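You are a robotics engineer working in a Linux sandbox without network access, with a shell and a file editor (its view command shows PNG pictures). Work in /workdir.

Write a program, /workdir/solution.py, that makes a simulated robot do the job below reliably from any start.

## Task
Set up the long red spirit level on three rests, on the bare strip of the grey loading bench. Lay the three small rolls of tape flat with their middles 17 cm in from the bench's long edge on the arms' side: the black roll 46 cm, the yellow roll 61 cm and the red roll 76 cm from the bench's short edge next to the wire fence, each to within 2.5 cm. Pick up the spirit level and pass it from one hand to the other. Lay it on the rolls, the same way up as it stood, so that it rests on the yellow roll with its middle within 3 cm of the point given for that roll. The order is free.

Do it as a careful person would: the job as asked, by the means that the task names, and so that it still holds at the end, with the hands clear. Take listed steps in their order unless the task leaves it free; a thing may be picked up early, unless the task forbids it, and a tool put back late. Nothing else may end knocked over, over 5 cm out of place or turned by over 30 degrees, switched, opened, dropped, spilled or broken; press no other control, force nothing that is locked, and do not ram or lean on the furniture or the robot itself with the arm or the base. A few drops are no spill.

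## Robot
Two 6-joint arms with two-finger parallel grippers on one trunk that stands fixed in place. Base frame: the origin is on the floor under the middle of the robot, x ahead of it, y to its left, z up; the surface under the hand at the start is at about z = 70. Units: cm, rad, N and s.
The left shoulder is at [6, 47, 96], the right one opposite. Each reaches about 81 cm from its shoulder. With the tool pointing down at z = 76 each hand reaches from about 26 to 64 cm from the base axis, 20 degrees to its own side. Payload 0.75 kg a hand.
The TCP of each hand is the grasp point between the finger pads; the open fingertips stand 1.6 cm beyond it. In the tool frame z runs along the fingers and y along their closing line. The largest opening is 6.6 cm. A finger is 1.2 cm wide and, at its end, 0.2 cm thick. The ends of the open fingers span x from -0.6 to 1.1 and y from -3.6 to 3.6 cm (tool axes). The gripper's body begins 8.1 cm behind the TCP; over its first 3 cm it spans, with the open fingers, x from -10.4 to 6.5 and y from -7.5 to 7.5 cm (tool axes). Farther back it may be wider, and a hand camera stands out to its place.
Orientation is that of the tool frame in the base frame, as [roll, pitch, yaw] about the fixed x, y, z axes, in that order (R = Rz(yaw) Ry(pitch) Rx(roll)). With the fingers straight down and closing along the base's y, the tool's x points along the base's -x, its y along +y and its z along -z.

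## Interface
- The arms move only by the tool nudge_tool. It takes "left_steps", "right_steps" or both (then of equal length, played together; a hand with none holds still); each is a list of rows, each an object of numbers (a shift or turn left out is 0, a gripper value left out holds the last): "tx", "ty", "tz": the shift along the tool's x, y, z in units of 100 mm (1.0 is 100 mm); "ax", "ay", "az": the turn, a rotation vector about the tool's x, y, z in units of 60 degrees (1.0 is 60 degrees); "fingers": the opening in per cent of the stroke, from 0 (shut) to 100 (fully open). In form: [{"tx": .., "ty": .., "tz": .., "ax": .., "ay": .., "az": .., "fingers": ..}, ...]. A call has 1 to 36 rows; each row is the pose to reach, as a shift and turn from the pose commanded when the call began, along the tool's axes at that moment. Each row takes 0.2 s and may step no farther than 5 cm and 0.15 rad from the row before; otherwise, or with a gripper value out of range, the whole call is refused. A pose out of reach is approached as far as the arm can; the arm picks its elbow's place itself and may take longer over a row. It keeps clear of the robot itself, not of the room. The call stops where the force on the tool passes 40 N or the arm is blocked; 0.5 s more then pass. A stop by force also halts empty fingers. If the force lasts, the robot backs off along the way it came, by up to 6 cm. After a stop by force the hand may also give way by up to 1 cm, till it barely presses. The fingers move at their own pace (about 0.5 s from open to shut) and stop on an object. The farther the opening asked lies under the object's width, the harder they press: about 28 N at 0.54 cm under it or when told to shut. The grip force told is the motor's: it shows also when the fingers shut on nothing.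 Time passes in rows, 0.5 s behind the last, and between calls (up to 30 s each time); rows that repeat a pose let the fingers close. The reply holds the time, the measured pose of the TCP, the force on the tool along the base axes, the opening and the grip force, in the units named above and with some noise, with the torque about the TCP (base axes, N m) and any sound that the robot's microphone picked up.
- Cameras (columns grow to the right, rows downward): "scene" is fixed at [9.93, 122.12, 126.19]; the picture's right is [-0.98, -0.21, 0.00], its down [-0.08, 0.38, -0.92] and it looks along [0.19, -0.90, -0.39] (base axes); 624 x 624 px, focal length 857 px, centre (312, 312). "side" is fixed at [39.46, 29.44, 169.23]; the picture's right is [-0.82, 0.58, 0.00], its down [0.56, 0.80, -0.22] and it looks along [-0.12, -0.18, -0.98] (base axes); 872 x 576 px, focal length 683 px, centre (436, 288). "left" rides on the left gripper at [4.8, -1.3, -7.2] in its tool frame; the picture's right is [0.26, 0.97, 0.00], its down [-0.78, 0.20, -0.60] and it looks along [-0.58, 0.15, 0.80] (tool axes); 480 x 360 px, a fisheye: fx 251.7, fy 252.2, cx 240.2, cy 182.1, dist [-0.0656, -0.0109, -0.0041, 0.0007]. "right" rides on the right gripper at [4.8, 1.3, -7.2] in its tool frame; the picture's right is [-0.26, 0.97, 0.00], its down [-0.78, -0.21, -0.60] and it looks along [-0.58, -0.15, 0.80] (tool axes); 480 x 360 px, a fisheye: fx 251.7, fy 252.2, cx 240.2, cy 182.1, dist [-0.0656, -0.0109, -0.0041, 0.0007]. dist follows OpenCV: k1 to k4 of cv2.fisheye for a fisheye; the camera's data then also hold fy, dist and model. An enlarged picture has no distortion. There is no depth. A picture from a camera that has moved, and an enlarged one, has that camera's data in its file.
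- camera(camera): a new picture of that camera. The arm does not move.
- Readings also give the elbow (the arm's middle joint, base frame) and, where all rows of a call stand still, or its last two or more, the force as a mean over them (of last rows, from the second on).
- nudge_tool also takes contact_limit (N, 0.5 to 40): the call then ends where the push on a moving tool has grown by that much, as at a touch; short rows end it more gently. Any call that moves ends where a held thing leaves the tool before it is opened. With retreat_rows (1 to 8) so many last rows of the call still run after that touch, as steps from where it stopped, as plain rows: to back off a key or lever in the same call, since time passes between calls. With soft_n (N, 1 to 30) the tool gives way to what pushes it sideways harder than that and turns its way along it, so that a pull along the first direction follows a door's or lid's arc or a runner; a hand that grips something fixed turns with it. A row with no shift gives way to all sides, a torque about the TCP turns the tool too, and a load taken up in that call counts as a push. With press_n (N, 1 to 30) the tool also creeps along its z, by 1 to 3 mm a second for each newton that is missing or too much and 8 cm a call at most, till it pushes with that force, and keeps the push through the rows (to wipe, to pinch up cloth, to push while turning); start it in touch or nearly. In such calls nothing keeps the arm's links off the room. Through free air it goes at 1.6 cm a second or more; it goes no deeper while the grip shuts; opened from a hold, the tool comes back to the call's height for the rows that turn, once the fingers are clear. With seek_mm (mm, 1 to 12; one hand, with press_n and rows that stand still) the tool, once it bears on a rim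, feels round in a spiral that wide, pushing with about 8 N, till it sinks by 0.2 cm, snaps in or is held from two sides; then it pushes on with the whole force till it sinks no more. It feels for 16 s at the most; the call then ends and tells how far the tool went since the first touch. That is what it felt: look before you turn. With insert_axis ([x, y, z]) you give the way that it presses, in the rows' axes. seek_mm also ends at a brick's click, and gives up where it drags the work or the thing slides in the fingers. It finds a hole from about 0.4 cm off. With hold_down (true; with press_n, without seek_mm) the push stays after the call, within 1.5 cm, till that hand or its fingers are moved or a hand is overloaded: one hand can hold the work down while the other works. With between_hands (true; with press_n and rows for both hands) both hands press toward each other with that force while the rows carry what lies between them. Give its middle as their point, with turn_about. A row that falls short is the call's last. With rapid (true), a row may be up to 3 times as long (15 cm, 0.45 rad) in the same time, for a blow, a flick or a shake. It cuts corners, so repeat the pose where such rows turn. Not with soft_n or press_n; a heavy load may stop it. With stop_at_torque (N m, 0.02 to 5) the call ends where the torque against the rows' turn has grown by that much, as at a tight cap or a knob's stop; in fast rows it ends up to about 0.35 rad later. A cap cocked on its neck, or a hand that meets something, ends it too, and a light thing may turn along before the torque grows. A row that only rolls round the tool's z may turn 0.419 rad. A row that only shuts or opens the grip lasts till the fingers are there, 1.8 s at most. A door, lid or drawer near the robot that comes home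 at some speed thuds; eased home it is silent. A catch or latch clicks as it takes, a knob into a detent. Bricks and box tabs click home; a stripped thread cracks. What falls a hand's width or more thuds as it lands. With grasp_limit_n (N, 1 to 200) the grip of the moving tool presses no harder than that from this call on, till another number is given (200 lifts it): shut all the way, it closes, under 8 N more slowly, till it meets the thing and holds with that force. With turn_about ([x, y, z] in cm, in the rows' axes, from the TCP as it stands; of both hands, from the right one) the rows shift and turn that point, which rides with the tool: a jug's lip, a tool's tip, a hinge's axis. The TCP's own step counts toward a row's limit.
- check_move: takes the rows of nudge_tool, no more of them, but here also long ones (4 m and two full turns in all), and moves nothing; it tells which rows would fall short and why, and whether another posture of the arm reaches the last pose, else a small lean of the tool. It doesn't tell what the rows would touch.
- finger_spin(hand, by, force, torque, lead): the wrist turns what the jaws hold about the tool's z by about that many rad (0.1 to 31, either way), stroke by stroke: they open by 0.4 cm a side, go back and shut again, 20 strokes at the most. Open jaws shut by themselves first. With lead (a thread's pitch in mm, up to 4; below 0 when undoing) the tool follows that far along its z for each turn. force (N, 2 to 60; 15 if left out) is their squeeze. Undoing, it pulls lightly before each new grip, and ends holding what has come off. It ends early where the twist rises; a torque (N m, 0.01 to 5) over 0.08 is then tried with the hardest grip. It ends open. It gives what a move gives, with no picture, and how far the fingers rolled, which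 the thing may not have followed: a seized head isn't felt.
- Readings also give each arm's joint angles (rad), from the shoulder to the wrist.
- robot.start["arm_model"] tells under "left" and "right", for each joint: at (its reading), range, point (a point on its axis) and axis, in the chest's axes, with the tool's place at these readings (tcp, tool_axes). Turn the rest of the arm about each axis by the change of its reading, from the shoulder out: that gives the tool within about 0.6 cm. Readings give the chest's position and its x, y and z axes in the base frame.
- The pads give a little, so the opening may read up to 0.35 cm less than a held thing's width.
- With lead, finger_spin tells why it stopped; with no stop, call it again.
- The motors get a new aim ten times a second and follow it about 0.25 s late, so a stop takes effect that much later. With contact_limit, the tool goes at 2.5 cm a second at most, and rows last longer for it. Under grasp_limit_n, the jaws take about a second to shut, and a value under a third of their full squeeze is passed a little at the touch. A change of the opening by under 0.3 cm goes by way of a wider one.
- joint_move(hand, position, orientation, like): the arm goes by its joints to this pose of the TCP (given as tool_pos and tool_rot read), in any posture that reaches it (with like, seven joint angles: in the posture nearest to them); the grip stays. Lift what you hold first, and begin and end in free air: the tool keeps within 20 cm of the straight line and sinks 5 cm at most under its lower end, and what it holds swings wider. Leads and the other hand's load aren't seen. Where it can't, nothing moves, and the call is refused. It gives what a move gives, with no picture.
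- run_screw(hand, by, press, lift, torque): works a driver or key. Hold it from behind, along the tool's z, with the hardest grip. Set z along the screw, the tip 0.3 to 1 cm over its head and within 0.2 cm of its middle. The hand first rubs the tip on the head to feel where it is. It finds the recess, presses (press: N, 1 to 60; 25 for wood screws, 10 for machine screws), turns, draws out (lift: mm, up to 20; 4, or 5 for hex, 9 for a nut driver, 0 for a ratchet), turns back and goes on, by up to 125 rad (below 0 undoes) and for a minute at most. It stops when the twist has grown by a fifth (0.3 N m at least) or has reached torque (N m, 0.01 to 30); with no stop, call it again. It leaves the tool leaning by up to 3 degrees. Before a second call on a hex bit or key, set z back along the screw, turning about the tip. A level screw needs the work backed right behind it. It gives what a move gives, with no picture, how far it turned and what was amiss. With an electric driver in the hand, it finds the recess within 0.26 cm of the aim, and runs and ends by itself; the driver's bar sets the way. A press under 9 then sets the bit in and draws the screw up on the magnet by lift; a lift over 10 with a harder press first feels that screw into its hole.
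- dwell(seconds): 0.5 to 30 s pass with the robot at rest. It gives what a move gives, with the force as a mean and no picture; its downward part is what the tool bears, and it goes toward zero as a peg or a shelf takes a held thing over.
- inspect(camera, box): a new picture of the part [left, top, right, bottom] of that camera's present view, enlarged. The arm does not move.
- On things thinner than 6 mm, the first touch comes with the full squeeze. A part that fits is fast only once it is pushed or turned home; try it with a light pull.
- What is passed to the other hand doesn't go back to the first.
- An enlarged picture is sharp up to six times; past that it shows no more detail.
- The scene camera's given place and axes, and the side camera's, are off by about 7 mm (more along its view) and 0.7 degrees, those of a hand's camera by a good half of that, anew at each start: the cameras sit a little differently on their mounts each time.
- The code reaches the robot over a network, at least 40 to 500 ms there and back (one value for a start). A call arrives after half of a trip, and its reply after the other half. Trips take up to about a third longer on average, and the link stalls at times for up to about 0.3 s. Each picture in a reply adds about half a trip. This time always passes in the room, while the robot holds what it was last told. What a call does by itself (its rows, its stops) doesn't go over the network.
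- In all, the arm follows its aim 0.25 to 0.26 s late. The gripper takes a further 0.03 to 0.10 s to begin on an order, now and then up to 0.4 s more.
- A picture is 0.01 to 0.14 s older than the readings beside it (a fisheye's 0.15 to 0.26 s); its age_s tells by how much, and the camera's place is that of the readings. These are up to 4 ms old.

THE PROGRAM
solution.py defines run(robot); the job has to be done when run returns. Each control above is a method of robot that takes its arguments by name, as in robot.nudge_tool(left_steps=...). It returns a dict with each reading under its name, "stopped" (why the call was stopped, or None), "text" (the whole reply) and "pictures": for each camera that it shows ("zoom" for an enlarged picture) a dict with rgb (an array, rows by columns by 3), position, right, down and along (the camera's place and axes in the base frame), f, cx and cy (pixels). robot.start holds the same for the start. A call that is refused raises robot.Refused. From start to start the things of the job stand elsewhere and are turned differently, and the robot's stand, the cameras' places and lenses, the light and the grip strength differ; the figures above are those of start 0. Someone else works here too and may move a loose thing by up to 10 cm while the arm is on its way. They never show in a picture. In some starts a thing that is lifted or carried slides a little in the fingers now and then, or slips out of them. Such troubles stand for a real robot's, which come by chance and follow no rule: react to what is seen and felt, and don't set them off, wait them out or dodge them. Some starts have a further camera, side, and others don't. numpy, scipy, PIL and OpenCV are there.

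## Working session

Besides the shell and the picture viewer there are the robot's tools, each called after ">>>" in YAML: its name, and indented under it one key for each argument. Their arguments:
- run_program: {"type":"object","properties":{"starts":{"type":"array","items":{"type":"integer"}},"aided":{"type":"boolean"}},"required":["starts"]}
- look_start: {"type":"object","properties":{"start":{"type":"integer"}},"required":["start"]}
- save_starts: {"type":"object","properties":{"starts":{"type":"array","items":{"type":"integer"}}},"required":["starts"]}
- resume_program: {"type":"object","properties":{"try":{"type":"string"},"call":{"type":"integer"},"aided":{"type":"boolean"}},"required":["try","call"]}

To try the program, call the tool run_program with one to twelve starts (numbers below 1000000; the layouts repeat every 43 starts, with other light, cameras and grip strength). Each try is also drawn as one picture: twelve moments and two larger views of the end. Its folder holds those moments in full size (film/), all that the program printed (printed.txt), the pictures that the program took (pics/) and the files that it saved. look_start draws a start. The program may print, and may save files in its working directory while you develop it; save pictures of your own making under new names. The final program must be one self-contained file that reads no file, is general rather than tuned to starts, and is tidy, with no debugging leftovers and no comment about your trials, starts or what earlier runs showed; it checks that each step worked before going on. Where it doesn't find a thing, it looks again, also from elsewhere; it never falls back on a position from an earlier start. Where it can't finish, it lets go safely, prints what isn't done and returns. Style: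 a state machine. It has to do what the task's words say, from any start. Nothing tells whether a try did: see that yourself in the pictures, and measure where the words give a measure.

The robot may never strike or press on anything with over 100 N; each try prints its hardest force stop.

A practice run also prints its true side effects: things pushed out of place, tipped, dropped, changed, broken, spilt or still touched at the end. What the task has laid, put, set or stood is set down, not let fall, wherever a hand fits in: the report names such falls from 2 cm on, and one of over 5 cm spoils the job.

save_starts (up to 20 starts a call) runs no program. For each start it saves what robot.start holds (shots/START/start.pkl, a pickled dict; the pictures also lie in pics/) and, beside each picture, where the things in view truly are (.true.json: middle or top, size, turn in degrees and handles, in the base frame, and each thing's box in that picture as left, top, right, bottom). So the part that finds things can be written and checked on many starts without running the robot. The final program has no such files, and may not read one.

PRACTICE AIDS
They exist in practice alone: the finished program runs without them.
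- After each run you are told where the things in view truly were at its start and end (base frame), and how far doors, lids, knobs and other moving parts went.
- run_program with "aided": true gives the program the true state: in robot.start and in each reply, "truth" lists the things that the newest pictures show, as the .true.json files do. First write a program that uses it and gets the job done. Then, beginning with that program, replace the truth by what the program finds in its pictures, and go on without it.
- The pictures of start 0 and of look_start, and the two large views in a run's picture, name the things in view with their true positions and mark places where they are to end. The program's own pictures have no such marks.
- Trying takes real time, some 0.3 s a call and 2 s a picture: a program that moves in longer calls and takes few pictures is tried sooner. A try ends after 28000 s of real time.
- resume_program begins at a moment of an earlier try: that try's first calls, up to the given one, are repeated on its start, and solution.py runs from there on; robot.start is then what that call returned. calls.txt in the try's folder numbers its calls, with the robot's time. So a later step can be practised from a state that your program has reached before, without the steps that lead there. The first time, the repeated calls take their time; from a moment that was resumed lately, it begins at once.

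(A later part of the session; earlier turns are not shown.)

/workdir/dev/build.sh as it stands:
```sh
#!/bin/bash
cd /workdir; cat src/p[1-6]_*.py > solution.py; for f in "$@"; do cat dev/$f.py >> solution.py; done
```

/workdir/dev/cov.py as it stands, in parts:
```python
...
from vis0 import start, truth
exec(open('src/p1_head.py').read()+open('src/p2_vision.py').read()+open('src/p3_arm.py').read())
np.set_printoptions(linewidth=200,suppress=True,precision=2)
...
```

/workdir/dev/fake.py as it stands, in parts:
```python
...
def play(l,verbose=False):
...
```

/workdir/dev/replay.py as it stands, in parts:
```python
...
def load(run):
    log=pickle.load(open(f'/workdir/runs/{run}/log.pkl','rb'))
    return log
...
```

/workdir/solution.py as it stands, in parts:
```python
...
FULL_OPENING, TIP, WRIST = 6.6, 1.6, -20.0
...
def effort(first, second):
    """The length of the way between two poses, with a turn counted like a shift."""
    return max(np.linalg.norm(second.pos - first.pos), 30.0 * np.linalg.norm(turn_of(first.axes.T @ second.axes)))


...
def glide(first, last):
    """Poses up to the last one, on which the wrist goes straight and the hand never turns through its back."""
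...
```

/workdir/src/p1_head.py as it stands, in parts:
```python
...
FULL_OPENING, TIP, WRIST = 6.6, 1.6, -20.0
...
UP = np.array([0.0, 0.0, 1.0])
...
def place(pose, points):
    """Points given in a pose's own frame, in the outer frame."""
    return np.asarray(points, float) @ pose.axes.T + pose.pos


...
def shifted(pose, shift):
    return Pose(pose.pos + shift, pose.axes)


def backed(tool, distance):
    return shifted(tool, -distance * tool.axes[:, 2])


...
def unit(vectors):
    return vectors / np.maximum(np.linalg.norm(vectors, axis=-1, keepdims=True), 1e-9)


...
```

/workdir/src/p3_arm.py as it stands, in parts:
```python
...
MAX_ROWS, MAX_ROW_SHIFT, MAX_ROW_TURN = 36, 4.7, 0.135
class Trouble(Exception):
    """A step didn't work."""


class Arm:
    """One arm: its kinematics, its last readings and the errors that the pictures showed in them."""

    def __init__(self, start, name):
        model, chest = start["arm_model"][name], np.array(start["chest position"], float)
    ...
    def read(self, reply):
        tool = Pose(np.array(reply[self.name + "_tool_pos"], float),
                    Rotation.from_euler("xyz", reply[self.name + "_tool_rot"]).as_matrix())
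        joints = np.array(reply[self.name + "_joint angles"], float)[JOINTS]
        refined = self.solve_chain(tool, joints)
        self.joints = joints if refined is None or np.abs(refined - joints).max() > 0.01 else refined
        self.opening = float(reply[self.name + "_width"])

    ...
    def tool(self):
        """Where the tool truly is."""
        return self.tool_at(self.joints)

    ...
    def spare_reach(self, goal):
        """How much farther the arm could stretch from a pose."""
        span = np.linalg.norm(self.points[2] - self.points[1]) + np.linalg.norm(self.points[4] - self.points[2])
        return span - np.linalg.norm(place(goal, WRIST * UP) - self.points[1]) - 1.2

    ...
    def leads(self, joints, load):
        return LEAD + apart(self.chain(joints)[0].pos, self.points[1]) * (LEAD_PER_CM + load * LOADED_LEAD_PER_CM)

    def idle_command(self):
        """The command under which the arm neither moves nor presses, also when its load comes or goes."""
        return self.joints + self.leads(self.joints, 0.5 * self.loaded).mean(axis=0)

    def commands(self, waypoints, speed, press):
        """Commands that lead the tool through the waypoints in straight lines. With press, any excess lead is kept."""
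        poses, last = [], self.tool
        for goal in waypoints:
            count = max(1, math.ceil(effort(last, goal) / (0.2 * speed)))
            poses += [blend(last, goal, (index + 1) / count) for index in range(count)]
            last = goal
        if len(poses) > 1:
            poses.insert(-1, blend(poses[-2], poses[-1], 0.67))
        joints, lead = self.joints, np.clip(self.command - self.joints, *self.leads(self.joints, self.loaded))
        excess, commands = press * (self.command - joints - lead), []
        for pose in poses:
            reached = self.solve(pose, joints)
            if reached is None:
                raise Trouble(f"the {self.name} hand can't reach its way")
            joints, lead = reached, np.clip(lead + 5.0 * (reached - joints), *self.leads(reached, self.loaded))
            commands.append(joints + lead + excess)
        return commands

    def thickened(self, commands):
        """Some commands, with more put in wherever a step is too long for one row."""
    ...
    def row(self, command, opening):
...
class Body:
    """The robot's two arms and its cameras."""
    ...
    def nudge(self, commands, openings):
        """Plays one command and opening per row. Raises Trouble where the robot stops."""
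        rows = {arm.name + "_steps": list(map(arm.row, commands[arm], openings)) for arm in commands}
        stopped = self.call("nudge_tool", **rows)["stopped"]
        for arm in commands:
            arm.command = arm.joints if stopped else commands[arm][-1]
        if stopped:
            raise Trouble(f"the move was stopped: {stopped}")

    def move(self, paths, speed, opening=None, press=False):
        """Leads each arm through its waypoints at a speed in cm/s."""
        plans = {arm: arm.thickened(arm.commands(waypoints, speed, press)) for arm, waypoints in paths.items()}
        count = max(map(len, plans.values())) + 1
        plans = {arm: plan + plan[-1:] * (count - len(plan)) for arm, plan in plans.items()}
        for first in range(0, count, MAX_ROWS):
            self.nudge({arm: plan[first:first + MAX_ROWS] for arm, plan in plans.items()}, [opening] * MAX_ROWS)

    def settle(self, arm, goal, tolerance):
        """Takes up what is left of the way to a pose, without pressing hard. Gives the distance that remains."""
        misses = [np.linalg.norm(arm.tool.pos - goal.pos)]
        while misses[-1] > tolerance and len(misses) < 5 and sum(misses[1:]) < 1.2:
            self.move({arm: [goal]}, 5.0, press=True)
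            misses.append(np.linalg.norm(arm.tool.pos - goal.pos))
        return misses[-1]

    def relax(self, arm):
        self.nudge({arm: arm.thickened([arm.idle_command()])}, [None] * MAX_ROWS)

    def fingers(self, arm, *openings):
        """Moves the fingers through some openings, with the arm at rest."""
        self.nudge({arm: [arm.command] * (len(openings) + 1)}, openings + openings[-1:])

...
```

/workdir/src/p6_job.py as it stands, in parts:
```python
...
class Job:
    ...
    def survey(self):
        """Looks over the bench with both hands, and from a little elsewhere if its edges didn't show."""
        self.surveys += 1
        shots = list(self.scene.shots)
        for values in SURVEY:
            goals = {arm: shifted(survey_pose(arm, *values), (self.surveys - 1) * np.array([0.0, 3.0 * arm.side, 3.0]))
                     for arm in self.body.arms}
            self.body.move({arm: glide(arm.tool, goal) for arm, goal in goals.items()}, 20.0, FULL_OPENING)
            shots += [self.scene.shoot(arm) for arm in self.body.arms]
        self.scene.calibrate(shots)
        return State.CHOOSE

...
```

```bash
cd /workdir && python3 - <<'EOF'
import re
p='src/p3_arm.py'; s=open(p).read()
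s=s.replace('''    """A step didn't work."""

''','''    """A step didn't work."""


class Overload(Trouble):
    """The robot stopped a move for the force on the tool."""

''')
s=s.replace('''            raise Trouble(f"the move was stopped: {stopped}")
''','''            raise (Overload if "force" in stopped else Trouble)(stopped)
''')
a=s.index('    def move(self, paths'); b=s.index('    def settle(self')
s=s[:a]+'''    def play(self, plans, opening=None):
        """Plays each arm's commands side by side, and holds the last for one more row."""
        plans = {arm: arm.thickened(plan) for arm, plan in plans.items()}
        count = max(map(len, plans.values())) + 1
        plans = {arm: plan + plan[-1:] * (count - len(plan)) for arm, plan in plans.items()}
        for first in range(0, count, MAX_ROWS):
            self.nudge({arm: plan[first:first + MAX_ROWS] for arm, plan in plans.items()}, [opening] * MAX_ROWS)

    def move(self, arm, waypoints, speed, opening=None, press=False):
        """Leads an arm through waypoints at a speed in cm/s. Near full stretch friction alone may stop it; it then goes on."""
        for tries_left in (2, 1, 0):
            legs = list(zip([arm.tool] + waypoints, waypoints))
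            try:
                return self.play({arm: arm.commands(waypoints, speed, press)}, opening)
            except Overload:
                if not tries_left or press or arm.spare_reach(arm.tool) > 4.0:
                    raise
            waypoints = waypoints[np.argmin([effort(a, arm.tool) + effort(arm.tool, b) - effort(a, b) for a, b in legs]):]

'''+s[b:]
s=s.replace("self.move({arm: [goal]}, 5.0, press=True)","self.move(arm, [goal], 5.0, press=True)")
s=s.replace("        self.nudge({arm: arm.thickened([arm.idle_command()])}, [None] * MAX_ROWS)\n","        self.play({arm: [arm.idle_command()]})\n")
s=s.replace("def commands(self, waypoints, speed, press):","def commands(self, waypoints, speed, press=False):")
open(p,'w').write(s)
p='src/p6_job.py'; s=open(p).read()
s=s.replace("self.body.move({arm: glide(arm.tool, goal) for arm, goal in goals.items()}, 20.0, FULL_OPENING)","self.body.play({arm: arm.commands(glide(arm.tool, goal), 20.0) for arm, goal in goals.items()}, FULL_OPENING)")
s=re.sub(r"self\.body\.move\(\{arm: (.*?)\}, ",r"self.body.move(arm, \1, ",s)
open(p,'w').write(s)
EOF
grep -n "body.move" src/p6_job.py; python3 dev/fake.py 25 3; dev/build.sh rec trace; cp solution.py dev/sol_010.py
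```

```text
103:                self.body.move(arm, [backed(compose(start, grip), HOVER)], 8.0)
231:        self.body.move(arm, way + [goal], 20.0, FULL_OPENING)
247:                self.body.move(arm, [backed(goal, distance)], 7.0, opening)
275:        self.body.move(arm, way[:1], 5.0)
278:        self.body.move(arm, way[1:], 9.0)
285:        self.body.move(arm, [shifted(tool, 1.2 * UP)], 4.0)
288:            self.body.move(arm, [shifted(tool, -depth * UP)], 4.0)
300:        self.body.move(arm, [backed(arm.tool, HOVER)], 7.0)
25 rL l0.25 -32>-30 m5.9 sp7/11 | yR l0.45 29>37 m5.8 to[14. 58.  0.] sp5/3 | bR l0.25 36>50 m6.0 sp9/5 | yL l0.35 -35>-31 m5.7 sp4/4 | lL l0.48 90>90 m6.0 to[ 9.  56.   7.1] off3.7 sp21/8 | lay l0.57 off-5.2 shift-1.2 sp10.3/1.6 | OK t210 c83 p24 cpu4.3 q5 0.49 dq 0.29 short 0
3 rL l0.10 -28>-33 m6.0 sp19/12 | bR l0.10 29>54 m6.0 sp22/6 | yL l0.25 -52>-34 m5.9 sp7/6 | lL l0.48 90>90 m6.0 to[17.  56.   7.1] off3.7 sp30/6 | lay l0.48 off-4.4 shift0.0 sp6.5/3.2 | OK t187 c71 p22 cpu4.4 q5 0.41 dq 0.22 short 0
```

>>> run_program:
  starts: [25,21,4,40]
  aided: true

```text
start 25: the program ran to its end; ended at 290 s after 190 calls; force stops 16, the hardest at 40 N; side effects: none; picture: runs/010_start25/film.png
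truly, at the start (base frame, cm): insulating tape middle [59.5, 26.5, 70.9], turned 19.0 degrees; loading bench bare strip top [49.5, 5.0, 70.0], turned 90.0 degrees; insulating tape middle [50.5, -15.1, 70.9], turned 25.0 degrees; insulating tape middle [54.0, -5.6, 70.9], turned 76.0 degrees; spirit level middle [38.5, 15.0, 72.6], turned 90.0 degrees; battery cell middle [78.2, 23.7, 84.7], turned 90.0 degrees; battery cell middle [78.2, 11.3, 84.7], turned 90.0 degrees
truly, at the end (base frame, cm): insulating tape middle [52.4, 19.6, 70.9], turned 19.0 degrees; loading bench bare strip top [49.5, 5.0, 70.0], turned 90.0 degrees; insulating tape middle [52.4, -9.5, 70.9], turned 38.0 degrees; insulating tape middle [52.2, 4.8, 70.9], turned 84.0 degrees; spirit level middle [38.8, 15.9, 72.6], turned 91.0 degrees; microfibre cloth middle [49.8, 51.8, 70.3], its own corners [[40.5, 61.6, 70.3], [39.9, 43.0, 70.3], [58.5, 42.3, 70.3], [59.1, 60.9, 70.3]], 100% lying open
CARRY: stopped in row 1 (right hand): the held thing left the tool; the commanded pose is now the measured one
CARRY: stopped in row 4 (right hand): the force on the tool passed its limit at 40 N (the readings are from after the stop); the commanded pose is now the measured one
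RECOVER: stopped in row 3 (right hand): the force on the tool passed its limit at 40 N (the readings are from after the stop); the commanded pose is now the measured one
RECOVER: stopped in row 2 (right hand): the force on the tool passed its limit at 40 N (the readings are from after the stop); the commanded pose is now the measured one
RECOVER: stopped in row 4 (right hand): the force on the tool passed its limit at 40 N (the readings are from after the stop); the commanded pose is now the measured one
RECOVER: stopped in row 5 (right hand): the force on the tool passed its limit at 40 N (the readings are from after the stop); the commanded pose is now the measured one
No hand can make the next move.
Not done: the level is not in its place; the level has not been passed

start 21: the program ran to its end; ended at 286 s after 162 calls; force stops 0; side effects: none; picture: runs/010_start21/film.png
truly, at the start (base frame, cm): insulating tape middle [56.1, 37.0, 70.9], turned -91.0 degrees; loading bench bare strip top [49.5, 5.0, 70.0], turned 90.0 degrees; insulating tape middle [48.9, -19.8, 70.9], turned -92.0 degrees; insulating tape middle [45.3, -8.5, 70.9], turned -111.0 degrees; spirit level middle [38.7, 0.7, 72.6], turned 90.0 degrees; battery cell middle [78.3, -13.6, 84.7], turned 90.0 degrees; battery cell middle [78.3, -1.2, 84.7], turned 90.0 degrees; battery cell middle [78.3, -26.2, 84.7], turned 90.0 degrees; battery cell middle [78.2, 23.7, 84.7], turned 90.0 degrees; battery cell middle [78.2, 11.3, 84.7], turned 90.0 degrees; microfibre cloth middle [49.8, 51.8, 70.3], its own corners [[40.5, 61.6, 70.3], [39.9, 43.0, 70.3], [58.5, 42.3, 70.3], [59.1, 60.9, 70.3]], 100% lying open
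truly, at the end (base frame, cm): insulating tape middle [52.4, 19.9, 70.9], turned -122.0 degrees; loading bench bare strip top [49.5, 5.0, 70.0], turned 90.0 degrees; insulating tape middle [52.2, -9.7, 70.9], turned -77.0 degrees; insulating tape middle [52.0, 5.0, 70.9], turned -131.0 degrees; spirit level middle [52.6, 4.7, 74.5], turned 90.0 degrees; microfibre cloth middle [49.8, 51.8, 70.3], its own corners [[40.5, 61.6, 70.3], [39.9, 43.0, 70.3], [58.5, 42.3, 70.3], [59.1, 60.9, 70.3]], 100% lying open
Done: the level rests on the three rolls.

start 4: the program ran to its end; ended at 264 s after 155 calls; force stops 0; side effects: none; picture: runs/010_start4/film.png
truly, at the start (base frame, cm): insulating tape middle [51.4, 42.5, 70.9], turned 134.0 degrees; loading bench bare strip top [44.5, 5.0, 70.0], turned 90.0 degrees; insulating tape middle [48.0, -12.5, 70.9], turned 148.0 degrees; insulating tape middle [42.1, 0.3, 70.9], turned 177.0 degrees; spirit level middle [35.1, -4.6, 72.6], turned 90.0 degrees; battery cell middle [73.2, 23.7, 84.7], turned 90.0 degrees; battery cell middle [73.3, 36.2, 84.7], turned 90.0 degrees; battery cell middle [73.2, 11.3, 84.7], turned 90.0 degrees; microfibre cloth middle [44.8, 51.7, 70.5], its own corners [[35.5, 61.5, 70.3], [35.0, 42.9, 70.3], [53.1, 42.6, 72.6], [54.1, 60.8, 70.3]], 100% lying open
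truly, at the end (base frame, cm): insulating tape middle [47.3, 19.7, 70.9], turned 102.0 degrees; loading bench bare strip top [44.5, 5.0, 70.0], turned 90.0 degrees; insulating tape middle [47.3, -9.9, 70.9], turned 152.0 degrees; insulating tape middle [47.2, 4.8, 70.9], turned 164.0 degrees; spirit level middle [47.5, 4.6, 74.5], turned 90.0 degrees; microfibre cloth middle [44.9, 51.7, 70.3], its own corners [[35.5, 61.4, 70.3], [35.1, 42.9, 70.3], [53.6, 42.4, 70.4], [54.1, 60.8, 70.3]], 100% lying open; battery cell middle [73.3, -38.6, 84.7], turned 90.0 degrees
PICK: the left hand doesn't hold the thing: its fingers are 0.0 cm apart
Done: the level rests on the three rolls.

start 40: the program ran to its end; ended at 217 s after 122 calls; force stops 0; side effects: none; picture: runs/010_start40/film.png
truly, at the start (base frame, cm): insulating tape middle [36.9, 25.5, 70.9], turned -12.0 degrees; loading bench bare strip top [39.5, -5.0, 70.0], turned 90.0 degrees; insulating tape middle [50.1, -37.8, 70.9], turned 98.0 degrees; insulating tape middle [34.7, -19.4, 70.9], turned 88.0 degrees; spirit level middle [26.4, -19.0, 72.6], turned 90.0 degrees; battery cell middle [68.3, -23.6, 84.7], turned 90.0 degrees; battery cell middle [68.3, -36.2, 84.7], turned 90.0 degrees; battery cell middle [68.3, -11.2, 84.7], turned 90.0 degrees; battery cell middle [68.2, 1.3, 84.7], turned 90.0 degrees; battery cell middle [68.2, 13.7, 84.7], turned 90.0 degrees; battery cell middle [68.3, -48.6, 84.7], turned 90.0 degrees; battery cell middle [68.3, 26.2, 84.7], turned 90.0 degrees; microfibre cloth middle [39.8, 41.8, 70.3], its own corners [[30.5, 51.6, 70.3], [29.9, 33.0, 70.3], [48.5, 32.3, 70.3], [49.1, 50.9, 70.3]], 100% lying open
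truly, at the end (base frame, cm): insulating tape middle [42.3, 10.2, 70.9], turned -21.0 degrees; loading bench bare strip top [39.5, -5.0, 70.0], turned 90.0 degrees; insulating tape middle [42.4, -19.9, 70.9], turned 99.0 degrees; insulating tape middle [42.3, -4.8, 70.9], turned 82.0 degrees; spirit level middle [42.5, -5.1, 74.5], turned 90.0 degrees; microfibre cloth middle [39.8, 41.8, 70.3], its own corners [[30.5, 51.6, 70.3], [29.9, 33.0, 70.3], [48.5, 32.3, 70.3], [49.1, 50.9, 70.3]], 100% lying open; battery cell middle [68.3, 38.6, 84.7], turned 90.0 degrees; battery cell middle [68.3, -48.6, 84.7], turned 90.0 degrees; battery cell middle [68.3, -36.2, 84.7], turned 90.0 degrees; battery cell middle [68.3, 26.2, 84.7], turned 90.0 degrees; battery cell middle [68.3, -23.6, 84.7], turned 90.0 degrees
Done: the level rests on the three rolls.
```

```bash
cd /workdir && cut -c1-230 runs/010_start25/notes.txt | sed 's/(the readings are from after the stop); the commanded pose is now the measured one//'
```

```text
[30] t33 SURVEY -> CHOOSE bench[ 35.48 -55.92  70.  ] -0.06 edges[12, 1] b[ 51.1 -15.1  70. ] y[54.6 -5.5 70. ] r[60.1 26.8 70. ] l[39.2 15.3 72.6] left[ 1.   0.1 -0.5 -3.4 -0.8  0.5] right[-1.1 -0.1 -0.1  2.5 -0.3  0.6] T[59.5,26
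[30] t33 CHOOSE -> PICK red left lean0.25 h-32>-30 from[60.1 26.8 70. ] to[52.6 20.1 70. ] merit5.9 
[33]    look left r[60.1 26.7 70. ]  [] | T[59.5,26.5,70.9] T[50.5,-15.1,70.9] T[54.0,-5.6,70.9] L[38.5,15.0,72.6] y90.0 t0
[35]    settle [ 0.15 -0.   -0.08] lead [ 1.01 -0.16  2.28] F [-6.5, 2.6, -4.9] spare7.4
[39]    settle [-0.05  0.05 -0.  ] lead [ 1.26 -0.43  2.65] F [-4.7, 1.3, -6.5] spare6.6
[40] t65 PICK -> CARRY w1.34 F33.1 held[60.3 26.8 70.2] T[59.8,26.5,71.1] T[50.5,-15.1,70.9] T[54.0,-5.6,70.9] L[38.5,15.0,72.6] y90.0 t0
[42]    settle [-0.06  0.02 -0.01] lead [ 0.94 -0.41  2.79] F [17.2, -6.7, -8.4] spare6.7
[43] t70 CARRY -> LAY w1.34 F33.5 held[52.5 20.1 71.8] T[52.0,19.9,72.7] tilt1 T[50.5,-15.1,70.9] T[54.0,-5.6,70.9] L[38.5,15.0,72.6] y90.0 t0
[46]    settle [-0.01  0.11 -0.29] lead [ 0.8  -0.31  2.51] F [12.7, -8.1, -9.8] spare10.3
[53]    look left r[53.1 19.8 70. ]  [] | T[52.4,19.6,70.9] T[50.5,-15.1,70.9] T[54.0,-5.6,70.9] L[38.5,15.0,72.6] y90.0 t0
[53] t83 LAY -> CHOOSE  T[52.4,19.6,70.9] T[50.5,-15.1,70.9] T[54.0,-5.6,70.9] L[38.5,15.0,72.6] y90.0 t0
[53] t83 CHOOSE -> PICK yellow right lean0.45 h29>37 from[54.6 -5.5 70. ] to[49.5  2.1 70. ] merit5.7 
[57]    look right b[ 51.  -15.1  70. ] y[54.5 -5.6 70. ]  [] | T[52.4,19.6,70.9] T[50.5,-15.1,70.9] T[54.0,-5.6,70.9] L[38.5,15.0,72.6] y90.0 t0
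[60]    settle [-0.04 -0.07 -0.28] lead [0.73 0.82 3.13] F [9.8, 6.9, -9.3] spare5.5
[63]    settle [-0.1  -0.07 -0.07] lead [1.27 0.75 3.42] F [-0.7, -0.9, -8.1] spare4.3
[64] t102 PICK -> CARRY w1.37 F33.2 held[54.5 -5.5 70.2] T[52.4,19.6,70.9] T[50.5,-15.1,70.9] T[54.2,-5.6,71.0] L[38.5,15.0,72.6] y90.0 t0
[65]    settle [-0.2 -0.1 -0.4] lead [0.86 0.46 3.1 ] F [16.8, 15.6, -10.5] spare4.4
[66] t106 CARRY -> LAY w1.37 F33.4 held[49.4  1.9 71.8] T[52.4,19.6,70.9] T[50.5,-15.1,70.9] T[49.0,1.9,72.6] L[38.5,15.0,72.6] y90.0 t0
[69]    settle [ 0.12 -0.12 -0.21] lead [0.61 0.87 3.56] F [17.8, 19.0, -11.1] spare2.5
[76]    look right b[ 51.  -15.1  70. ] y[49.8  2.4 70. ]  [] | T[52.4,19.6,70.9] T[50.5,-15.1,70.9] T[49.4,2.4,70.9] L[38.5,15.0,72.6] y90.0 t0
[76] t118 LAY -> CHOOSE  T[52.4,19.6,70.9] T[50.5,-15.1,70.9] T[49.4,2.4,70.9] L[38.5,15.0,72.6] y90.0 t0
[76] t118 CHOOSE -> PICK black right lean0.25 h35>50 from[ 51.  -15.1  70. ] to[52.5 -9.9 70. ] merit6.0 
[79]    look right b[ 50.9 -15.1  70. ]  [] | T[52.4,19.6,70.9] T[50.5,-15.1,70.9] T[49.4,2.4,70.9] L[38.5,15.0,72.6] y90.0 t0
[80]    settle [-0.02  0.03 -0.2 ] lead [0.28 0.36 0.41] F [-11.1, -8.6, 5.8] spare9.6
[85]    settle [-0.09 -0.11 -0.25] lead [ 0.13 -0.01  0.1 ] F [3.2, 2.4, 3.9] spare8.9
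[86] t133 PICK -> CARRY w1.32 F33.3 held[ 50.8 -15.2  69.7] T[52.4,19.6,70.9] T[50.4,-15.3,71.0] T[49.4,2.4,70.9] L[38.5,15.0,72.6] y90.0 t0
[87]    settle [-0.19 -0.14 -0.5 ] lead [0.7  0.5  2.52] F [12.5, 9.4, -10.3] spare9.1
[88] t137 CARRY -> LAY w1.28 F33.2 held[52.3 -9.9 71.6] T[52.4,19.6,70.9] T[52.0,-9.9,73.0] tilt4 T[49.4,2.4,70.9] L[38.5,15.0,72.6] y90.0 t0
[91]    settle [-0.21 -0.15 -0.14] lead [0.82 0.76 2.92] F [4.5, 3.2, -8.3] spare5.0
[99]    look right b[52.9 -9.5 70. ]  [] | T[52.4,19.6,70.9] T[52.4,-9.5,70.9] T[49.4,2.4,70.9] L[38.5,15.0,72.6] y90.0 t0
[99] t150 LAY -> CHOOSE  T[52.4,19.6,70.9] T[52.4,-9.5,70.9] T[49.4,2.4,70.9] L[38.5,15.0,72.6] y90.0 t0
[99] t150 CHOOSE -> PICK yellow left lean0.35 h-34>-31 from[49.8  2.4 70. ] to[52.5  5.1 70. ] merit5.6 
[103]    look left y[49.9  2.5 70. ] r[53.  19.8 70. ]  [] | T[52.4,19.6,70.9] T[52.4,-9.5,70.9] T[49.4,2.4,70.9] L[38.5,15.0,72.6] y90.0 t0
[106]    settle [-0.06 -0.07  0.17] lead [ 0.78 -1.04  3.3 ] F [7.2, -5.7, -7.9] spare4.8
[111]    settle [-0.12 -0.07 -0.12] lead [ 0.84 -0.93  3.2 ] F [5.3, -4.4, -8.2] spare3.8
[112] t172 PICK -> CARRY w1.40 F32.3 held[49.8  2.5 70. ] T[52.4,19.6,70.9] T[52.4,-9.5,70.9] T[49.3,2.3,71.1] tilt1 L[38.5,15.0,72.6] y90.0 t0
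[114]    settle [-0.19  0.03 -0.04] lead [ 0.88 -0.59  3.22] F [20.4, -18.5, -9.4] spare3.9
[115] t177 CARRY -> LAY w1.40 F33.3 held[52.6  5.2 72.6] T[52.4,19.6,70.9] T[52.4,-9.5,70.9] T[52.1,5.1,73.7] tilt2 L[38.5,15.0,72.6] y90.0 t0
[117]    settle [ 0.06 -0.02 -0.06] lead [ 0.47 -0.71  1.73] F [-11.8, 10.8, 0.6] spare3.8
[124]    look left y[52.7  4.9 70. ] r[52.9 19.8 70. ]  [] | T[52.4,19.6,70.9] T[52.4,-9.5,70.9] T[52.2,4.8,70.9] L[38.5,15.0,72.6] y90.0 t0
[124] t189 LAY -> CHOOSE  T[52.4,19.6,70.9] T[52.4,-9.5,70.9] T[52.2,4.8,70.9] L[38.5,15.0,72.6] y90.0 t0
[124] t189 CHOOSE -> PICK level right lean0.57 h-90>-90 from[39.2 15.3 72.6] to[44.5 -0.1 77.1] merit5.2 
[128]    look right r[52.9 19.8 70. ] l[39.1 15.1 72.6] yaw89.8 tip0.0 [0] | T[52.4,19.6,70.9] T[52.4,-9.5,70.9] T[52.2,4.8,70.9] L[38.5,15.0,72.6] y90.0 t0
[130]    settle [ 0.01  0.08 -0.27] lead [0.67 0.58 2.6 ] F [0.8, 2.1, -5.1] spare5.3
[133]    settle [ 0.02  0.04 -0.02] lead [0.31 0.8  3.13] F [16.0, 20.3, -7.7] spare4.1
[135]    look right l[38.9 15.2 72.5] yaw89.9 tip0.0 [0] | T[52.4,19.6,70.9] T[52.4,-9.5,70.9] T[52.2,4.8,70.9] L[38.5,15.0,72.6] y90.0 t0
[138]    settle [-0.1  -0.01 -0.11] lead [0.71 0.86 3.31] F [15.9, 23.2, -9.4] spare2.4
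[139] t214 PICK -> CARRY w2.19 F32.8 held[38.9 15.2 72.5] T[52.4,19.6,70.9] T[52.4,-9.5,70.9] T[52.2,4.8,70.9] L[38.5,15.0,72.6] y90.0 t0
[141] STOPPED stopped in row 1 (right hand): the held thing left the tool; the commanded pose is now the measured one
[141] settle TROUBLE stopped in row 1 (right hand): the held thing left the tool; the commanded pose is now the measured one
[141] carry TROUBLE stopped in row 1 (right hand): the held thing left the tool; the commanded pose is now the measured one
[147]    look right r[52.9 19.8 70. ] l[38.6 14.8 72.6] yaw90.1 tip0.0 [0] | T[52.4,19.6,70.9] T[52.4,-9.5,70.9] T[52.2,4.8,70.9] L[38.2,14.6,72.6] y90.0 t0
[147] t224 RECOVER -> CHOOSE  T[52.4,19.6,70.9] T[52.4,-9.5,70.9] T[52.2,4.8,70.9] L[38.2,14.6,72.6] y90.0 t0
[147] t224 CHOOSE -> PICK level right lean0.57 h-90>-90 from[38.6 14.8 72.6] to[44.5 -0.1 77.1] merit5.5 
[150]    look right r[52.9 19.8 70. ] l[38.6 14.8 72.6] yaw90.1 tip0.0 [0] | T[52.4,19.6,70.9] T[52.4,-9.5,70.9] T[52.2,4.8,70.9] L[38.2,14.6,72.6] y90.0 t0
[152]    settle [0.01 0.1  0.03] lead [ 0.15 -0.31 -0.89] F [-6.0, -9.3, 4.5] spare5.7
[154]    settle [0.17 0.01 0.05] lead [-0.08 -0.46 -1.19] F [3.7, 2.8, 4.9] spare4.6
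[156]    look right l[38.7 14.9 72.6] yaw90.0 tip0.0 [0] | T[52.4,19.6,70.9] T[52.4,-9.5,70.9] T[52.2,4.8,70.9] L[38.2,14.6,72.6] y90.0 t0
[159]    settle [ 0.07 -0.02  0.04] lead [-0.   -0.38 -1.03] F [-6.9, -8.7, 5.6] spare2.9
[160] t242 PICK -> CARRY w2.19 F33.0 held[38.7 14.7 72.4] T[52.4,19.6,70.9] T[52.4,-9.5,70.9] T[52.2,4.8,70.9] L[38.3,14.7,72.6] y90.0 t0
[161] STOPPED stopped in row 4 (right hand): the force on the tool passed its limit at 40 N 
[162] STOPPED stopped in row 5 (right hand): the force on the tool passed its limit at 40 N 
[163] STOPPED stopped in row 4 (right hand): the force on the tool passed its limit at 40 N 
[163] carry TROUBLE stopped in row 4 (right hand): the force on the tool passed its limit at 40 N 
[164] STOPPED stopped in row 4 (right hand): the force on the tool passed its limit at 40 N 
[165] STOPPED stopped in row 4 (right hand): the force on the tool passed its limit at 40 N 
[167] STOPPED stopped in row 3 (right hand): the force on the tool passed its limit at 40 N 
[167] settle TROUBLE stopped in row 3 (right hand): the force on the tool passed its limit at 40 N 
[167] recover TROUBLE stopped in row 3 (right hand): the force on the tool passed its limit at 40 N 
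[168] STOPPED stopped in row 4 (right hand): the force on the tool passed its limit at 40 N 
[170] STOPPED stopped in row 2 (right hand): the force on the tool passed its limit at 40 N 
[170] settle TROUBLE stopped in row 2 (right hand): the force on the tool passed its limit at 40 N 
[170] recover TROUBLE stopped in row 2 (right hand): the force on the tool passed its limit at 40 N 
[171] STOPPED stopped in row 4 (right hand): the force on the tool passed its limit at 40 N 
[172] STOPPED stopped in row 5 (right hand): the force on the tool passed its limit at 40 N 
[173] STOPPED stopped in row 4 (right hand): the force on the tool passed its limit at 40 N 
[173] recover TROUBLE stopped in row 4 (right hand): the force on the tool passed its limit at 40 N 
[174] STOPPED stopped in row 5 (right hand): the force on the tool passed its limit at 40 N 
[175] STOPPED stopped in row 5 (right hand): the force on the tool passed its limit at 40 N 
[176] STOPPED stopped in row 5 (right hand): the force on the tool passed its limit at 40 N 
[176] recover TROUBLE stopped in row 5 (right hand): the force on the tool passed its limit at 40 N 
[177] STOPPED stopped in row 4 (right hand): the force on the tool passed its limit at 40 N 
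[178] STOPPED stopped in row 4 (right hand): the force on the tool passed its limit at 40 N 
[179]    settle [ 0.05 -0.   -0.38] lead [0.92 1.21 4.46] F [8.2, 13.1, -19.5] spare3.3
[182]    settle [ 0.02  0.03 -0.07] lead [ 0.09 -0.1  -0.16] F [-10.7, -13.8, 1.8] spare2.4
[189]    look right r[52.9 19.8 70. ] l[39.2 16.  72.6] yaw90.7 tip0.0 [0] | T[52.4,19.6,70.9] T[52.4,-9.5,70.9] T[52.2,4.8,70.9] L[38.8,15.9,72.6] y91.0 t0
[189] t284 RECOVER -> CHOOSE  T[52.4,19.6,70.9] T[52.4,-9.5,70.9] T[52.2,4.8,70.9] L[38.8,15.9,72.6] y91.0 t0
[189] t284 CHOOSE -> FINISH  
[190] t290 FINISH -> END bench[ 35.41 -55.87  70.  ] -0.12 edges[18, 1] b[52.9 -9.4 70. ] y[52.7  5.  70. ] r[52.9 19.8 70. ] l[39.2 16.  72.6] left[ 1.1  0.4 -0.7 -3.4 -0.8  0.6] right[-1.  -0.2 -0.3  2.4  0.1  0.8] T[52.4,19.6,7
```

```bash
cd /workdir && cut -c1-230 runs/010_start21/notes.txt
```

```text
[30] t37 SURVEY -> CHOOSE bench[ 35.03 -56.52  70.  ] -0.83 edges[12, 2] b[ 49.5 -20.7  70. ] y[46.  -9.3 70. ] r[57.6 36.1 70. ] l[39.8 -0.1 72.6] left[-0.3  0.1 -0.5  3.7 -3.1  1.1] right[ 0.  -0.1  0.  -3.5 -0.2 -3.8] T[56.1,37
[30] t37 CHOOSE -> PICK red left lean0.10 h-12>-42 from[57.6 36.1 70. ] to[53.1 19.2 70. ] merit6.0 
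[33]    look left r[57.4 36.1 70. ]  [] | T[56.1,37.0,70.9] T[48.9,-19.8,70.9] T[45.3,-8.5,70.9] L[38.7,0.7,72.6] y90.0 t0
[36]    settle [ 0.01 -0.06 -0.01] lead [ 1.05 -0.33  2.45] F [6.1, -1.5, -8.2] spare8.8
[39]    settle [-0.   -0.01 -0.12] lead [ 0.97 -0.18  2.36] F [14.7, -4.6, -8.0] spare8.5
[40] t68 PICK -> CARRY w1.32 F30.6 held[57.4 36.1 69.9] T[56.2,37.1,71.0] T[48.9,-19.8,70.9] T[45.3,-8.5,70.9] L[38.7,0.7,72.6] y90.0 t0
[42]    settle [-0.13  0.02 -0.13] lead [ 1.07 -0.21  2.57] F [-0.7, -0.6, -8.9] spare8.5
[43] t74 CARRY -> LAY w1.31 F30.8 held[53.  19.3 71.9] T[51.9,20.2,73.1] T[48.9,-19.8,70.9] T[45.3,-8.5,70.9] L[38.7,0.7,72.6] y90.0 t0
[44]    settle [ 0.08 -0.1  -0.17] lead [ 0.21 -0.22  0.32] F [-1.1, 2.6, 3.3] spare6.8
[52]    look left r[53.5 19.  70. ]  [] | T[52.4,19.9,70.9] T[48.9,-19.8,70.9] T[45.3,-8.5,70.9] L[38.7,0.7,72.6] y90.0 t0
[52] t86 LAY -> CHOOSE  T[52.4,19.9,70.9] T[48.9,-19.8,70.9] T[45.3,-8.5,70.9] L[38.7,0.7,72.6] y90.0 t0
[52] t86 CHOOSE -> PICK yellow right lean0.45 h78>48 from[46.  -9.3 70. ] to[49.8  1.4 70. ] merit6.0 
[56]    look right b[ 49.4 -20.7  70. ] y[46.  -9.3 70. ] r[53.6 19.3 70. ]  [] | T[52.4,19.9,70.9] T[48.9,-19.8,70.9] T[45.3,-8.5,70.9] L[38.7,0.7,72.6] y90.0 t0
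[57]    settle [-0.14 -0.1  -0.24] lead [0.41 0.46 0.47] F [-13.3, -10.3, 6.8] spare10.5
[59]    settle [ 0.01 -0.07 -0.12] lead [0.76 0.48 1.28] F [-11.2, -8.0, 2.3] spare9.5
[60] t105 PICK -> CARRY w1.48 F31.2 held[46.1 -9.4 69.9] T[52.4,19.9,70.9] T[48.9,-19.8,70.9] T[45.5,-8.5,71.0] tilt1 L[38.7,0.7,72.6] y90.0 t0
[61]    settle [-0.07 -0.16 -0.38] lead [0.6  0.48 2.52] F [14.2, 10.8, -10.9] spare9.7
[62] t110 CARRY -> LAY w1.28 F31.3 held[49.6  1.1 71.8] T[52.4,19.9,70.9] T[48.9,-19.8,70.9] T[49.0,2.2,72.7] tilt9 L[38.7,0.7,72.6] y90.0 t0
[64]    settle [ 0.04 -0.02 -0.23] lead [0.68 0.95 2.49] F [-10.1, -10.2, -1.8] spare2.6
[71]    look right y[50.1  1.6 70. ] l[39.5  1.3 72.6] yaw89.6 tip0.0 [] | T[52.4,19.9,70.9] T[48.9,-19.8,70.9] T[49.3,2.5,70.9] L[38.7,0.7,72.6] y90.0 t0
[71] t122 LAY -> CHOOSE  T[52.4,19.9,70.9] T[48.9,-19.8,70.9] T[49.3,2.5,70.9] L[38.7,0.7,72.6] y90.0 t0
[71] t122 CHOOSE -> PICK black right lean0.25 h31>49 from[ 49.4 -20.7  70. ] to[ 52.7 -10.7  70. ] merit6.0 
[74]    look right b[ 49.4 -20.7  70. ]  [] | T[52.4,19.9,70.9] T[48.9,-19.8,70.9] T[49.3,2.5,70.9] L[38.7,0.7,72.6] y90.0 t0
[75]    settle [-0.06  0.01 -0.1 ] lead [0.37 0.34 0.26] F [-10.4, -7.0, 6.6] spare14.0
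[78]    settle [-0.02 -0.07 -0.17] lead [0.69 0.38 2.11] F [12.5, 8.5, -11.6] spare13.2
[79] t136 PICK -> CARRY w1.39 F31.3 held[ 49.3 -21.   69.8] T[52.4,19.9,70.9] T[48.9,-20.0,71.1] tilt2 T[49.3,2.5,70.9] L[38.7,0.7,72.6] y90.0 t0
[80]    settle [-0.11 -0.08 -0.27] lead [0.57 0.36 1.98] F [14.0, 10.0, -10.5] spare13.4
[81] t140 CARRY -> LAY w1.39 F31.0 held[ 52.4 -10.8  71.8] T[52.4,19.9,70.9] T[51.9,-9.7,73.0] tilt1 T[49.3,2.5,70.9] L[38.7,0.7,72.6] y90.0 t0
[82]    settle [-0.01 -0.06 -0.28] lead [ 0.06 -0.09  0.11] F [4.4, 4.5, 4.2] spare5.4
[89]    look right b[ 52.8 -10.7  70. ]  [] | T[52.4,19.9,70.9] T[52.2,-9.7,70.9] T[49.3,2.5,70.9] L[38.7,0.7,72.6] y90.0 t0
[89] t151 LAY -> CHOOSE  T[52.4,19.9,70.9] T[52.2,-9.7,70.9] T[49.3,2.5,70.9] L[38.7,0.7,72.6] y90.0 t0
[89] t151 CHOOSE -> PICK yellow left lean0.45 h-46>-31 from[50.1  1.6 70. ] to[52.9  4.2 70. ] merit5.7 
[93]    look left y[50.2  1.7 70. ]  [] | T[52.4,19.9,70.9] T[52.2,-9.7,70.9] T[49.3,2.5,70.9] L[38.7,0.7,72.6] y90.0 t0
[95]    settle [ 0.08 -0.03 -0.16] lead [ 0.61 -0.84  2.38] F [-5.3, 5.4, -4.2] spare5.7
[99]    settle [ 0.1   0.09 -0.07] lead [ 1.09 -0.89  3.4 ] F [3.3, -4.4, -8.5] spare4.4
[100] t173 PICK -> CARRY w1.46 F30.7 held[50.4  1.8 70. ] T[52.4,19.9,70.9] T[52.2,-9.7,70.9] T[49.5,2.7,71.0] L[38.7,0.7,72.6] y90.0 t0
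[101]    settle [-0.11  0.15 -0.46] lead [ 0.73 -0.6   3.07] F [13.4, -13.4, -10.2] spare4.5
[102] t177 CARRY -> LAY w1.43 F31.3 held[52.7  4.5 71.8] T[52.4,19.9,70.9] T[52.2,-9.7,70.9] T[51.8,5.4,72.8] tilt3 L[38.7,0.7,72.6] y90.0 t0
[105]    settle [-0.02 -0.1  -0.02] lead [ 0.94 -0.96  3.19] F [13.6, -12.8, -10.0] spare4.7
[112]    look left y[52.9  4.1 70. ] r[53.6 19.  70. ]  [] | T[52.4,19.9,70.9] T[52.2,-9.7,70.9] T[52.0,5.0,70.9] L[38.7,0.7,72.6] y90.0 t0
[112] t191 LAY -> CHOOSE  T[52.4,19.9,70.9] T[52.2,-9.7,70.9] T[52.0,5.0,70.9] L[38.7,0.7,72.6] y90.0 t0
[112] t191 CHOOSE -> PICK level right lean0.48 h-91>-91 from[39.8 -0.1 72.6] to[44.8 -0.6 77.1] merit6.0 
[116]    look right y[52.9  4.1 70. ] l[39.5 -0.  72.6] yaw89.1 tip0.0 [0] | T[52.4,19.9,70.9] T[52.2,-9.7,70.9] T[52.0,5.0,70.9] L[38.7,0.7,72.6] y90.0 t0
[117]    settle [-0.14 -0.13 -0.13] lead [0.35 0.52 0.34] F [-11.1, -11.1, 6.7] spare13.7
[120]    settle [-0.01 -0.02 -0.1 ] lead [0.86 0.75 2.53] F [-1.7, 0.1, -8.2] spare12.9
[122]    look right l[39.5  0.1 72.6] yaw89.1 tip0.0 [0] | T[52.4,19.9,70.9] T[52.2,-9.7,70.9] T[52.0,5.0,70.9] L[38.7,0.7,72.6] y90.0 t0
[124]    settle [-0.    0.02 -0.07] lead [0.59 0.47 1.09] F [-7.6, -5.4, 1.9] spare11.5
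[125] t216 PICK -> CARRY w2.15 F30.5 held[39.5  0.1 72.6] T[52.4,19.9,70.9] T[52.2,-9.7,70.9] T[52.0,5.0,70.9] L[38.8,0.7,72.7] y90.0 t0
[126]    settle [-0.01 -0.13 -0.27] lead [0.74 0.79 3.23] F [12.9, 13.6, -16.2] spare11.6
[127]    settle [-0.08 -0.21 -0.24] lead [0.63 0.44 1.12] F [-17.7, -15.4, 0.3] spare8.3
[127] t220 CARRY -> PASS w2.15 F31.5 held[44.7 -0.8 76.8] T[52.4,19.9,70.9] T[52.2,-9.7,70.9] T[52.0,5.0,70.9] L[44.0,-0.1,76.9] y90.0 t0
[130]    follow left [44.84 -0.81 77.2 ] shift [-0.01 -0.06  0.33] turn [1.11 0.26 0.24] | T[52.4,19.9,70.9] T[52.2,-9.7,70.9] T[52.0,5.0,70.9] L[44.1,0.0,77.0] y90.0 t0
[133]    settle [-0.04  0.08 -0.06] lead [ 0.56 -0.33  2.58] F [13.0, -11.8, -8.0] spare7.7
[137]    settle [-0.13  0.06 -0.09] lead [ 0.79 -0.86  2.92] F [-0.6, 0.7, -8.3] spare7.0
[144] t249 HAND_OVER -> CARRY w2.14 F31.4 held[44.7 -0.7 77.1] T[52.4,19.9,70.9] T[52.2,-9.7,70.9] T[52.0,5.0,70.9] L[43.9,0.1,76.7] y90.0 t0
[145]    settle [ 0.    0.01 -0.  ] lead [ 0.63 -0.43  1.69] F [-3.9, 3.1, -0.4] spare7.0
[146] t253 CARRY -> LAY w2.14 F30.6 held[52.8  4.4 76.4] T[52.4,19.9,70.9] T[52.2,-9.7,70.9] T[52.0,5.0,70.9] L[51.9,5.2,76.0] y90.0 t1
[147]    settle [ 0.07  0.18 -0.29] lead [ 0.54 -0.39  1.14] F [-9.6, 5.4, 1.0] spare3.6
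[154]    look left y[52.8  4.1 70. ] r[53.4 19.  70. ] l[53.4  3.8 74.5] yaw89.5 tip0.0 [0] | T[52.4,19.9,70.9] T[52.2,-9.7,70.9] T[52.0,5.0,70.9] L[52.6,4.7,74.5] y90.0 t0
[154] t264 LAY -> CHOOSE  T[52.4,19.9,70.9] T[52.2,-9.7,70.9] T[52.0,5.0,70.9] L[52.6,4.7,74.5] y90.0 t0
[154] t264 CHOOSE -> CHECK  
[154] t264 CHECK -> CHOOSE  T[52.4,19.9,70.9] T[52.2,-9.7,70.9] T[52.0,5.0,70.9] L[52.6,4.7,74.5] y90.0 t0
[154] t264 CHOOSE -> FIND  
[157]    look left y[52.8  4.  70. ] r[53.5 18.9 70. ] l[53.5  3.9 74.5] yaw89.7 tip0.0 [0] | T[52.4,19.9,70.9] T[52.2,-9.7,70.9] T[52.0,5.0,70.9] L[52.6,4.7,74.5] y90.0 t0
[157] t272 FIND -> CHOOSE  T[52.4,19.9,70.9] T[52.2,-9.7,70.9] T[52.0,5.0,70.9] L[52.6,4.7,74.5] y90.0 t0
[157] t272 CHOOSE -> FIND  
[161]    look right b[ 52.8 -10.7  70. ] l[53.4  3.5 74.5] yaw89.6 tip0.0 [0] | T[52.4,19.9,70.9] T[52.2,-9.7,70.9] T[52.0,5.0,70.9] L[52.6,4.7,74.5] y90.0 t0
[161] t281 FIND -> CHOOSE  T[52.4,19.9,70.9] T[52.2,-9.7,70.9] T[52.0,5.0,70.9] L[52.6,4.7,74.5] y90.0 t0
[161] t281 CHOOSE -> FINISH  
[162] t285 FINISH -> END bench[ 34.98 -56.57  70.  ] -0.79 edges[17, 2] b[ 52.8 -10.7  70. ] y[52.8  4.  70. ] r[53.5 18.9 70. ] l[53.4  3.5 74.5] left[-0.2  0.  -0.4  3.9 -3.1  1. ] right[ 0.1  0.2  0.1 -3.6 -0.4 -3.7] T[52.4,19.
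```

```bash
cd /workdir && python3 - <<'EOF'
import pickle
log=pickle.load(open('/workdir/runs/010_start25/log.pkl','rb'))
for i in (139,140,141):
    r=log[i][2]; print(i,[r.get(k) for k in('t','right_tool_pos','right_width','right_gripper_force','right_wrist_force')],[(t['centre'],t['tilt']) for t in r['truth'] if t['name']=='spirit level'], r['text'].split('\n')[-3:])
EOF
sed -n 158,164p runs/010_start25/calls.txt | cut -c1-150
cat > dev/e5.py <<'EOF'


def _exp(robot):
    body=Body(robot); arm=body.right
    arm.command=arm.joints+arm.leads(arm.joints,0)[1]*[0,1,0,0,0,0]+[0,0,-0.01,0,0,0]
    def go(label,way,speed):
        s0=arm.spare_reach(arm.tool)
        try: body.play({arm:arm.commands(way,speed)}); res='ok'
        except Trouble as t: res='STOP '+str(t)[:22]
        F=np.array(_rec[0].last['right_wrist_force'])
        print(label,'v',speed,'spare %.1f>%.1f'%(s0,arm.spare_reach(arm.tool)),res,'|F| %.0f'%np.linalg.norm(F),'miss',(arm.tool.pos-way[-1].pos).round(1),'w',arm.opening)
    def radial(p):
        d=place(p,WRIST*UP)-arm.points[1]; return unit(d*[1,1,0])
    arm.loaded=True; base=arm.tool; up=shifted(base,3.5*UP)
    for v in(1.5,3.0):
        go('lift',[up],v); go('down',[shifted(base,0.3*UP)],4.0)
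    go('lift out',[shifted(up,0.5*radial(up))],5.0)
    for v in(1.0,2.0,4.0):
        go('retract',[shifted(up,-2.5*radial(up))],v); go('out',[up],5.0)
    go('down',[shifted(base,-0.3*UP)],4.0); body.relax(arm); arm.loaded=False; body.fingers(arm,2.8,5.2)
    high=backed(base,8.0); go('off',[high],3.0)
    for spare in(2.0,1.0,0.3):
        far=shifted(high,(arm.spare_reach(high)-spare)*radial(high))
        for v in(1.5,3.0,7.0):
            go('out',[far],5.0); go('  back',[backed(far,4.0)],v)
_run=_exp
EOF
dev/build.sh rec e5
```

```text
139 [214.0, [38.06, 9.88, 73.6], 2.19, 32.8, [15.8, 22.3, -3.3]] [([38.5, 15.0, 72.6], 0)] ["right joints allow a turn about the tool's z of: [0.873, -5.236]", 'chest position: [0.0, -0.01, 96.0]', 'chest axes: [[1.0, 0.0, 0.0], [0.0, 1.0, 0.0], [0.0, 0.0, 1.0]]']
140 [215.6, [38.33, 10.14, 76.86], 0.0, 26.1, [11.4, 14.9, -9.3]] [([38.2, 14.6, 72.6], 0)] ["right joints allow a turn about the tool's z of: [0.698, -5.236]", 'chest position: [0.0, -0.01, 96.0]', 'chest axes: [[1.0, 0.0, 0.0], [0.0, 1.0, 0.0], [0.0, 0.0, 1.0]]']
141 [216.5, [38.35, 10.12, 76.86], 0.0, 25.4, [-4.5, -7.5, 0.3]] [([38.2, 14.6, 72.6], 0)] ['chest position: [0.0, -0.01, 96.0]', 'chest axes: [[1.0, 0.0, 0.0], [0.0, 1.0, 0.0], [0.0, 0.0, 1.0]]', 'stopped in row 1 (right hand): the held thing left the tool; the commanded pose is now the measured one']
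158 239.8 s nudge_tool
159 240.9 s nudge_tool
160 242.4 s nudge_tool
161 243.8 s nudge_tool
162 245.4 s nudge_tool
163 246.8 s nudge_tool
164 248.1 s nudge_tool
```

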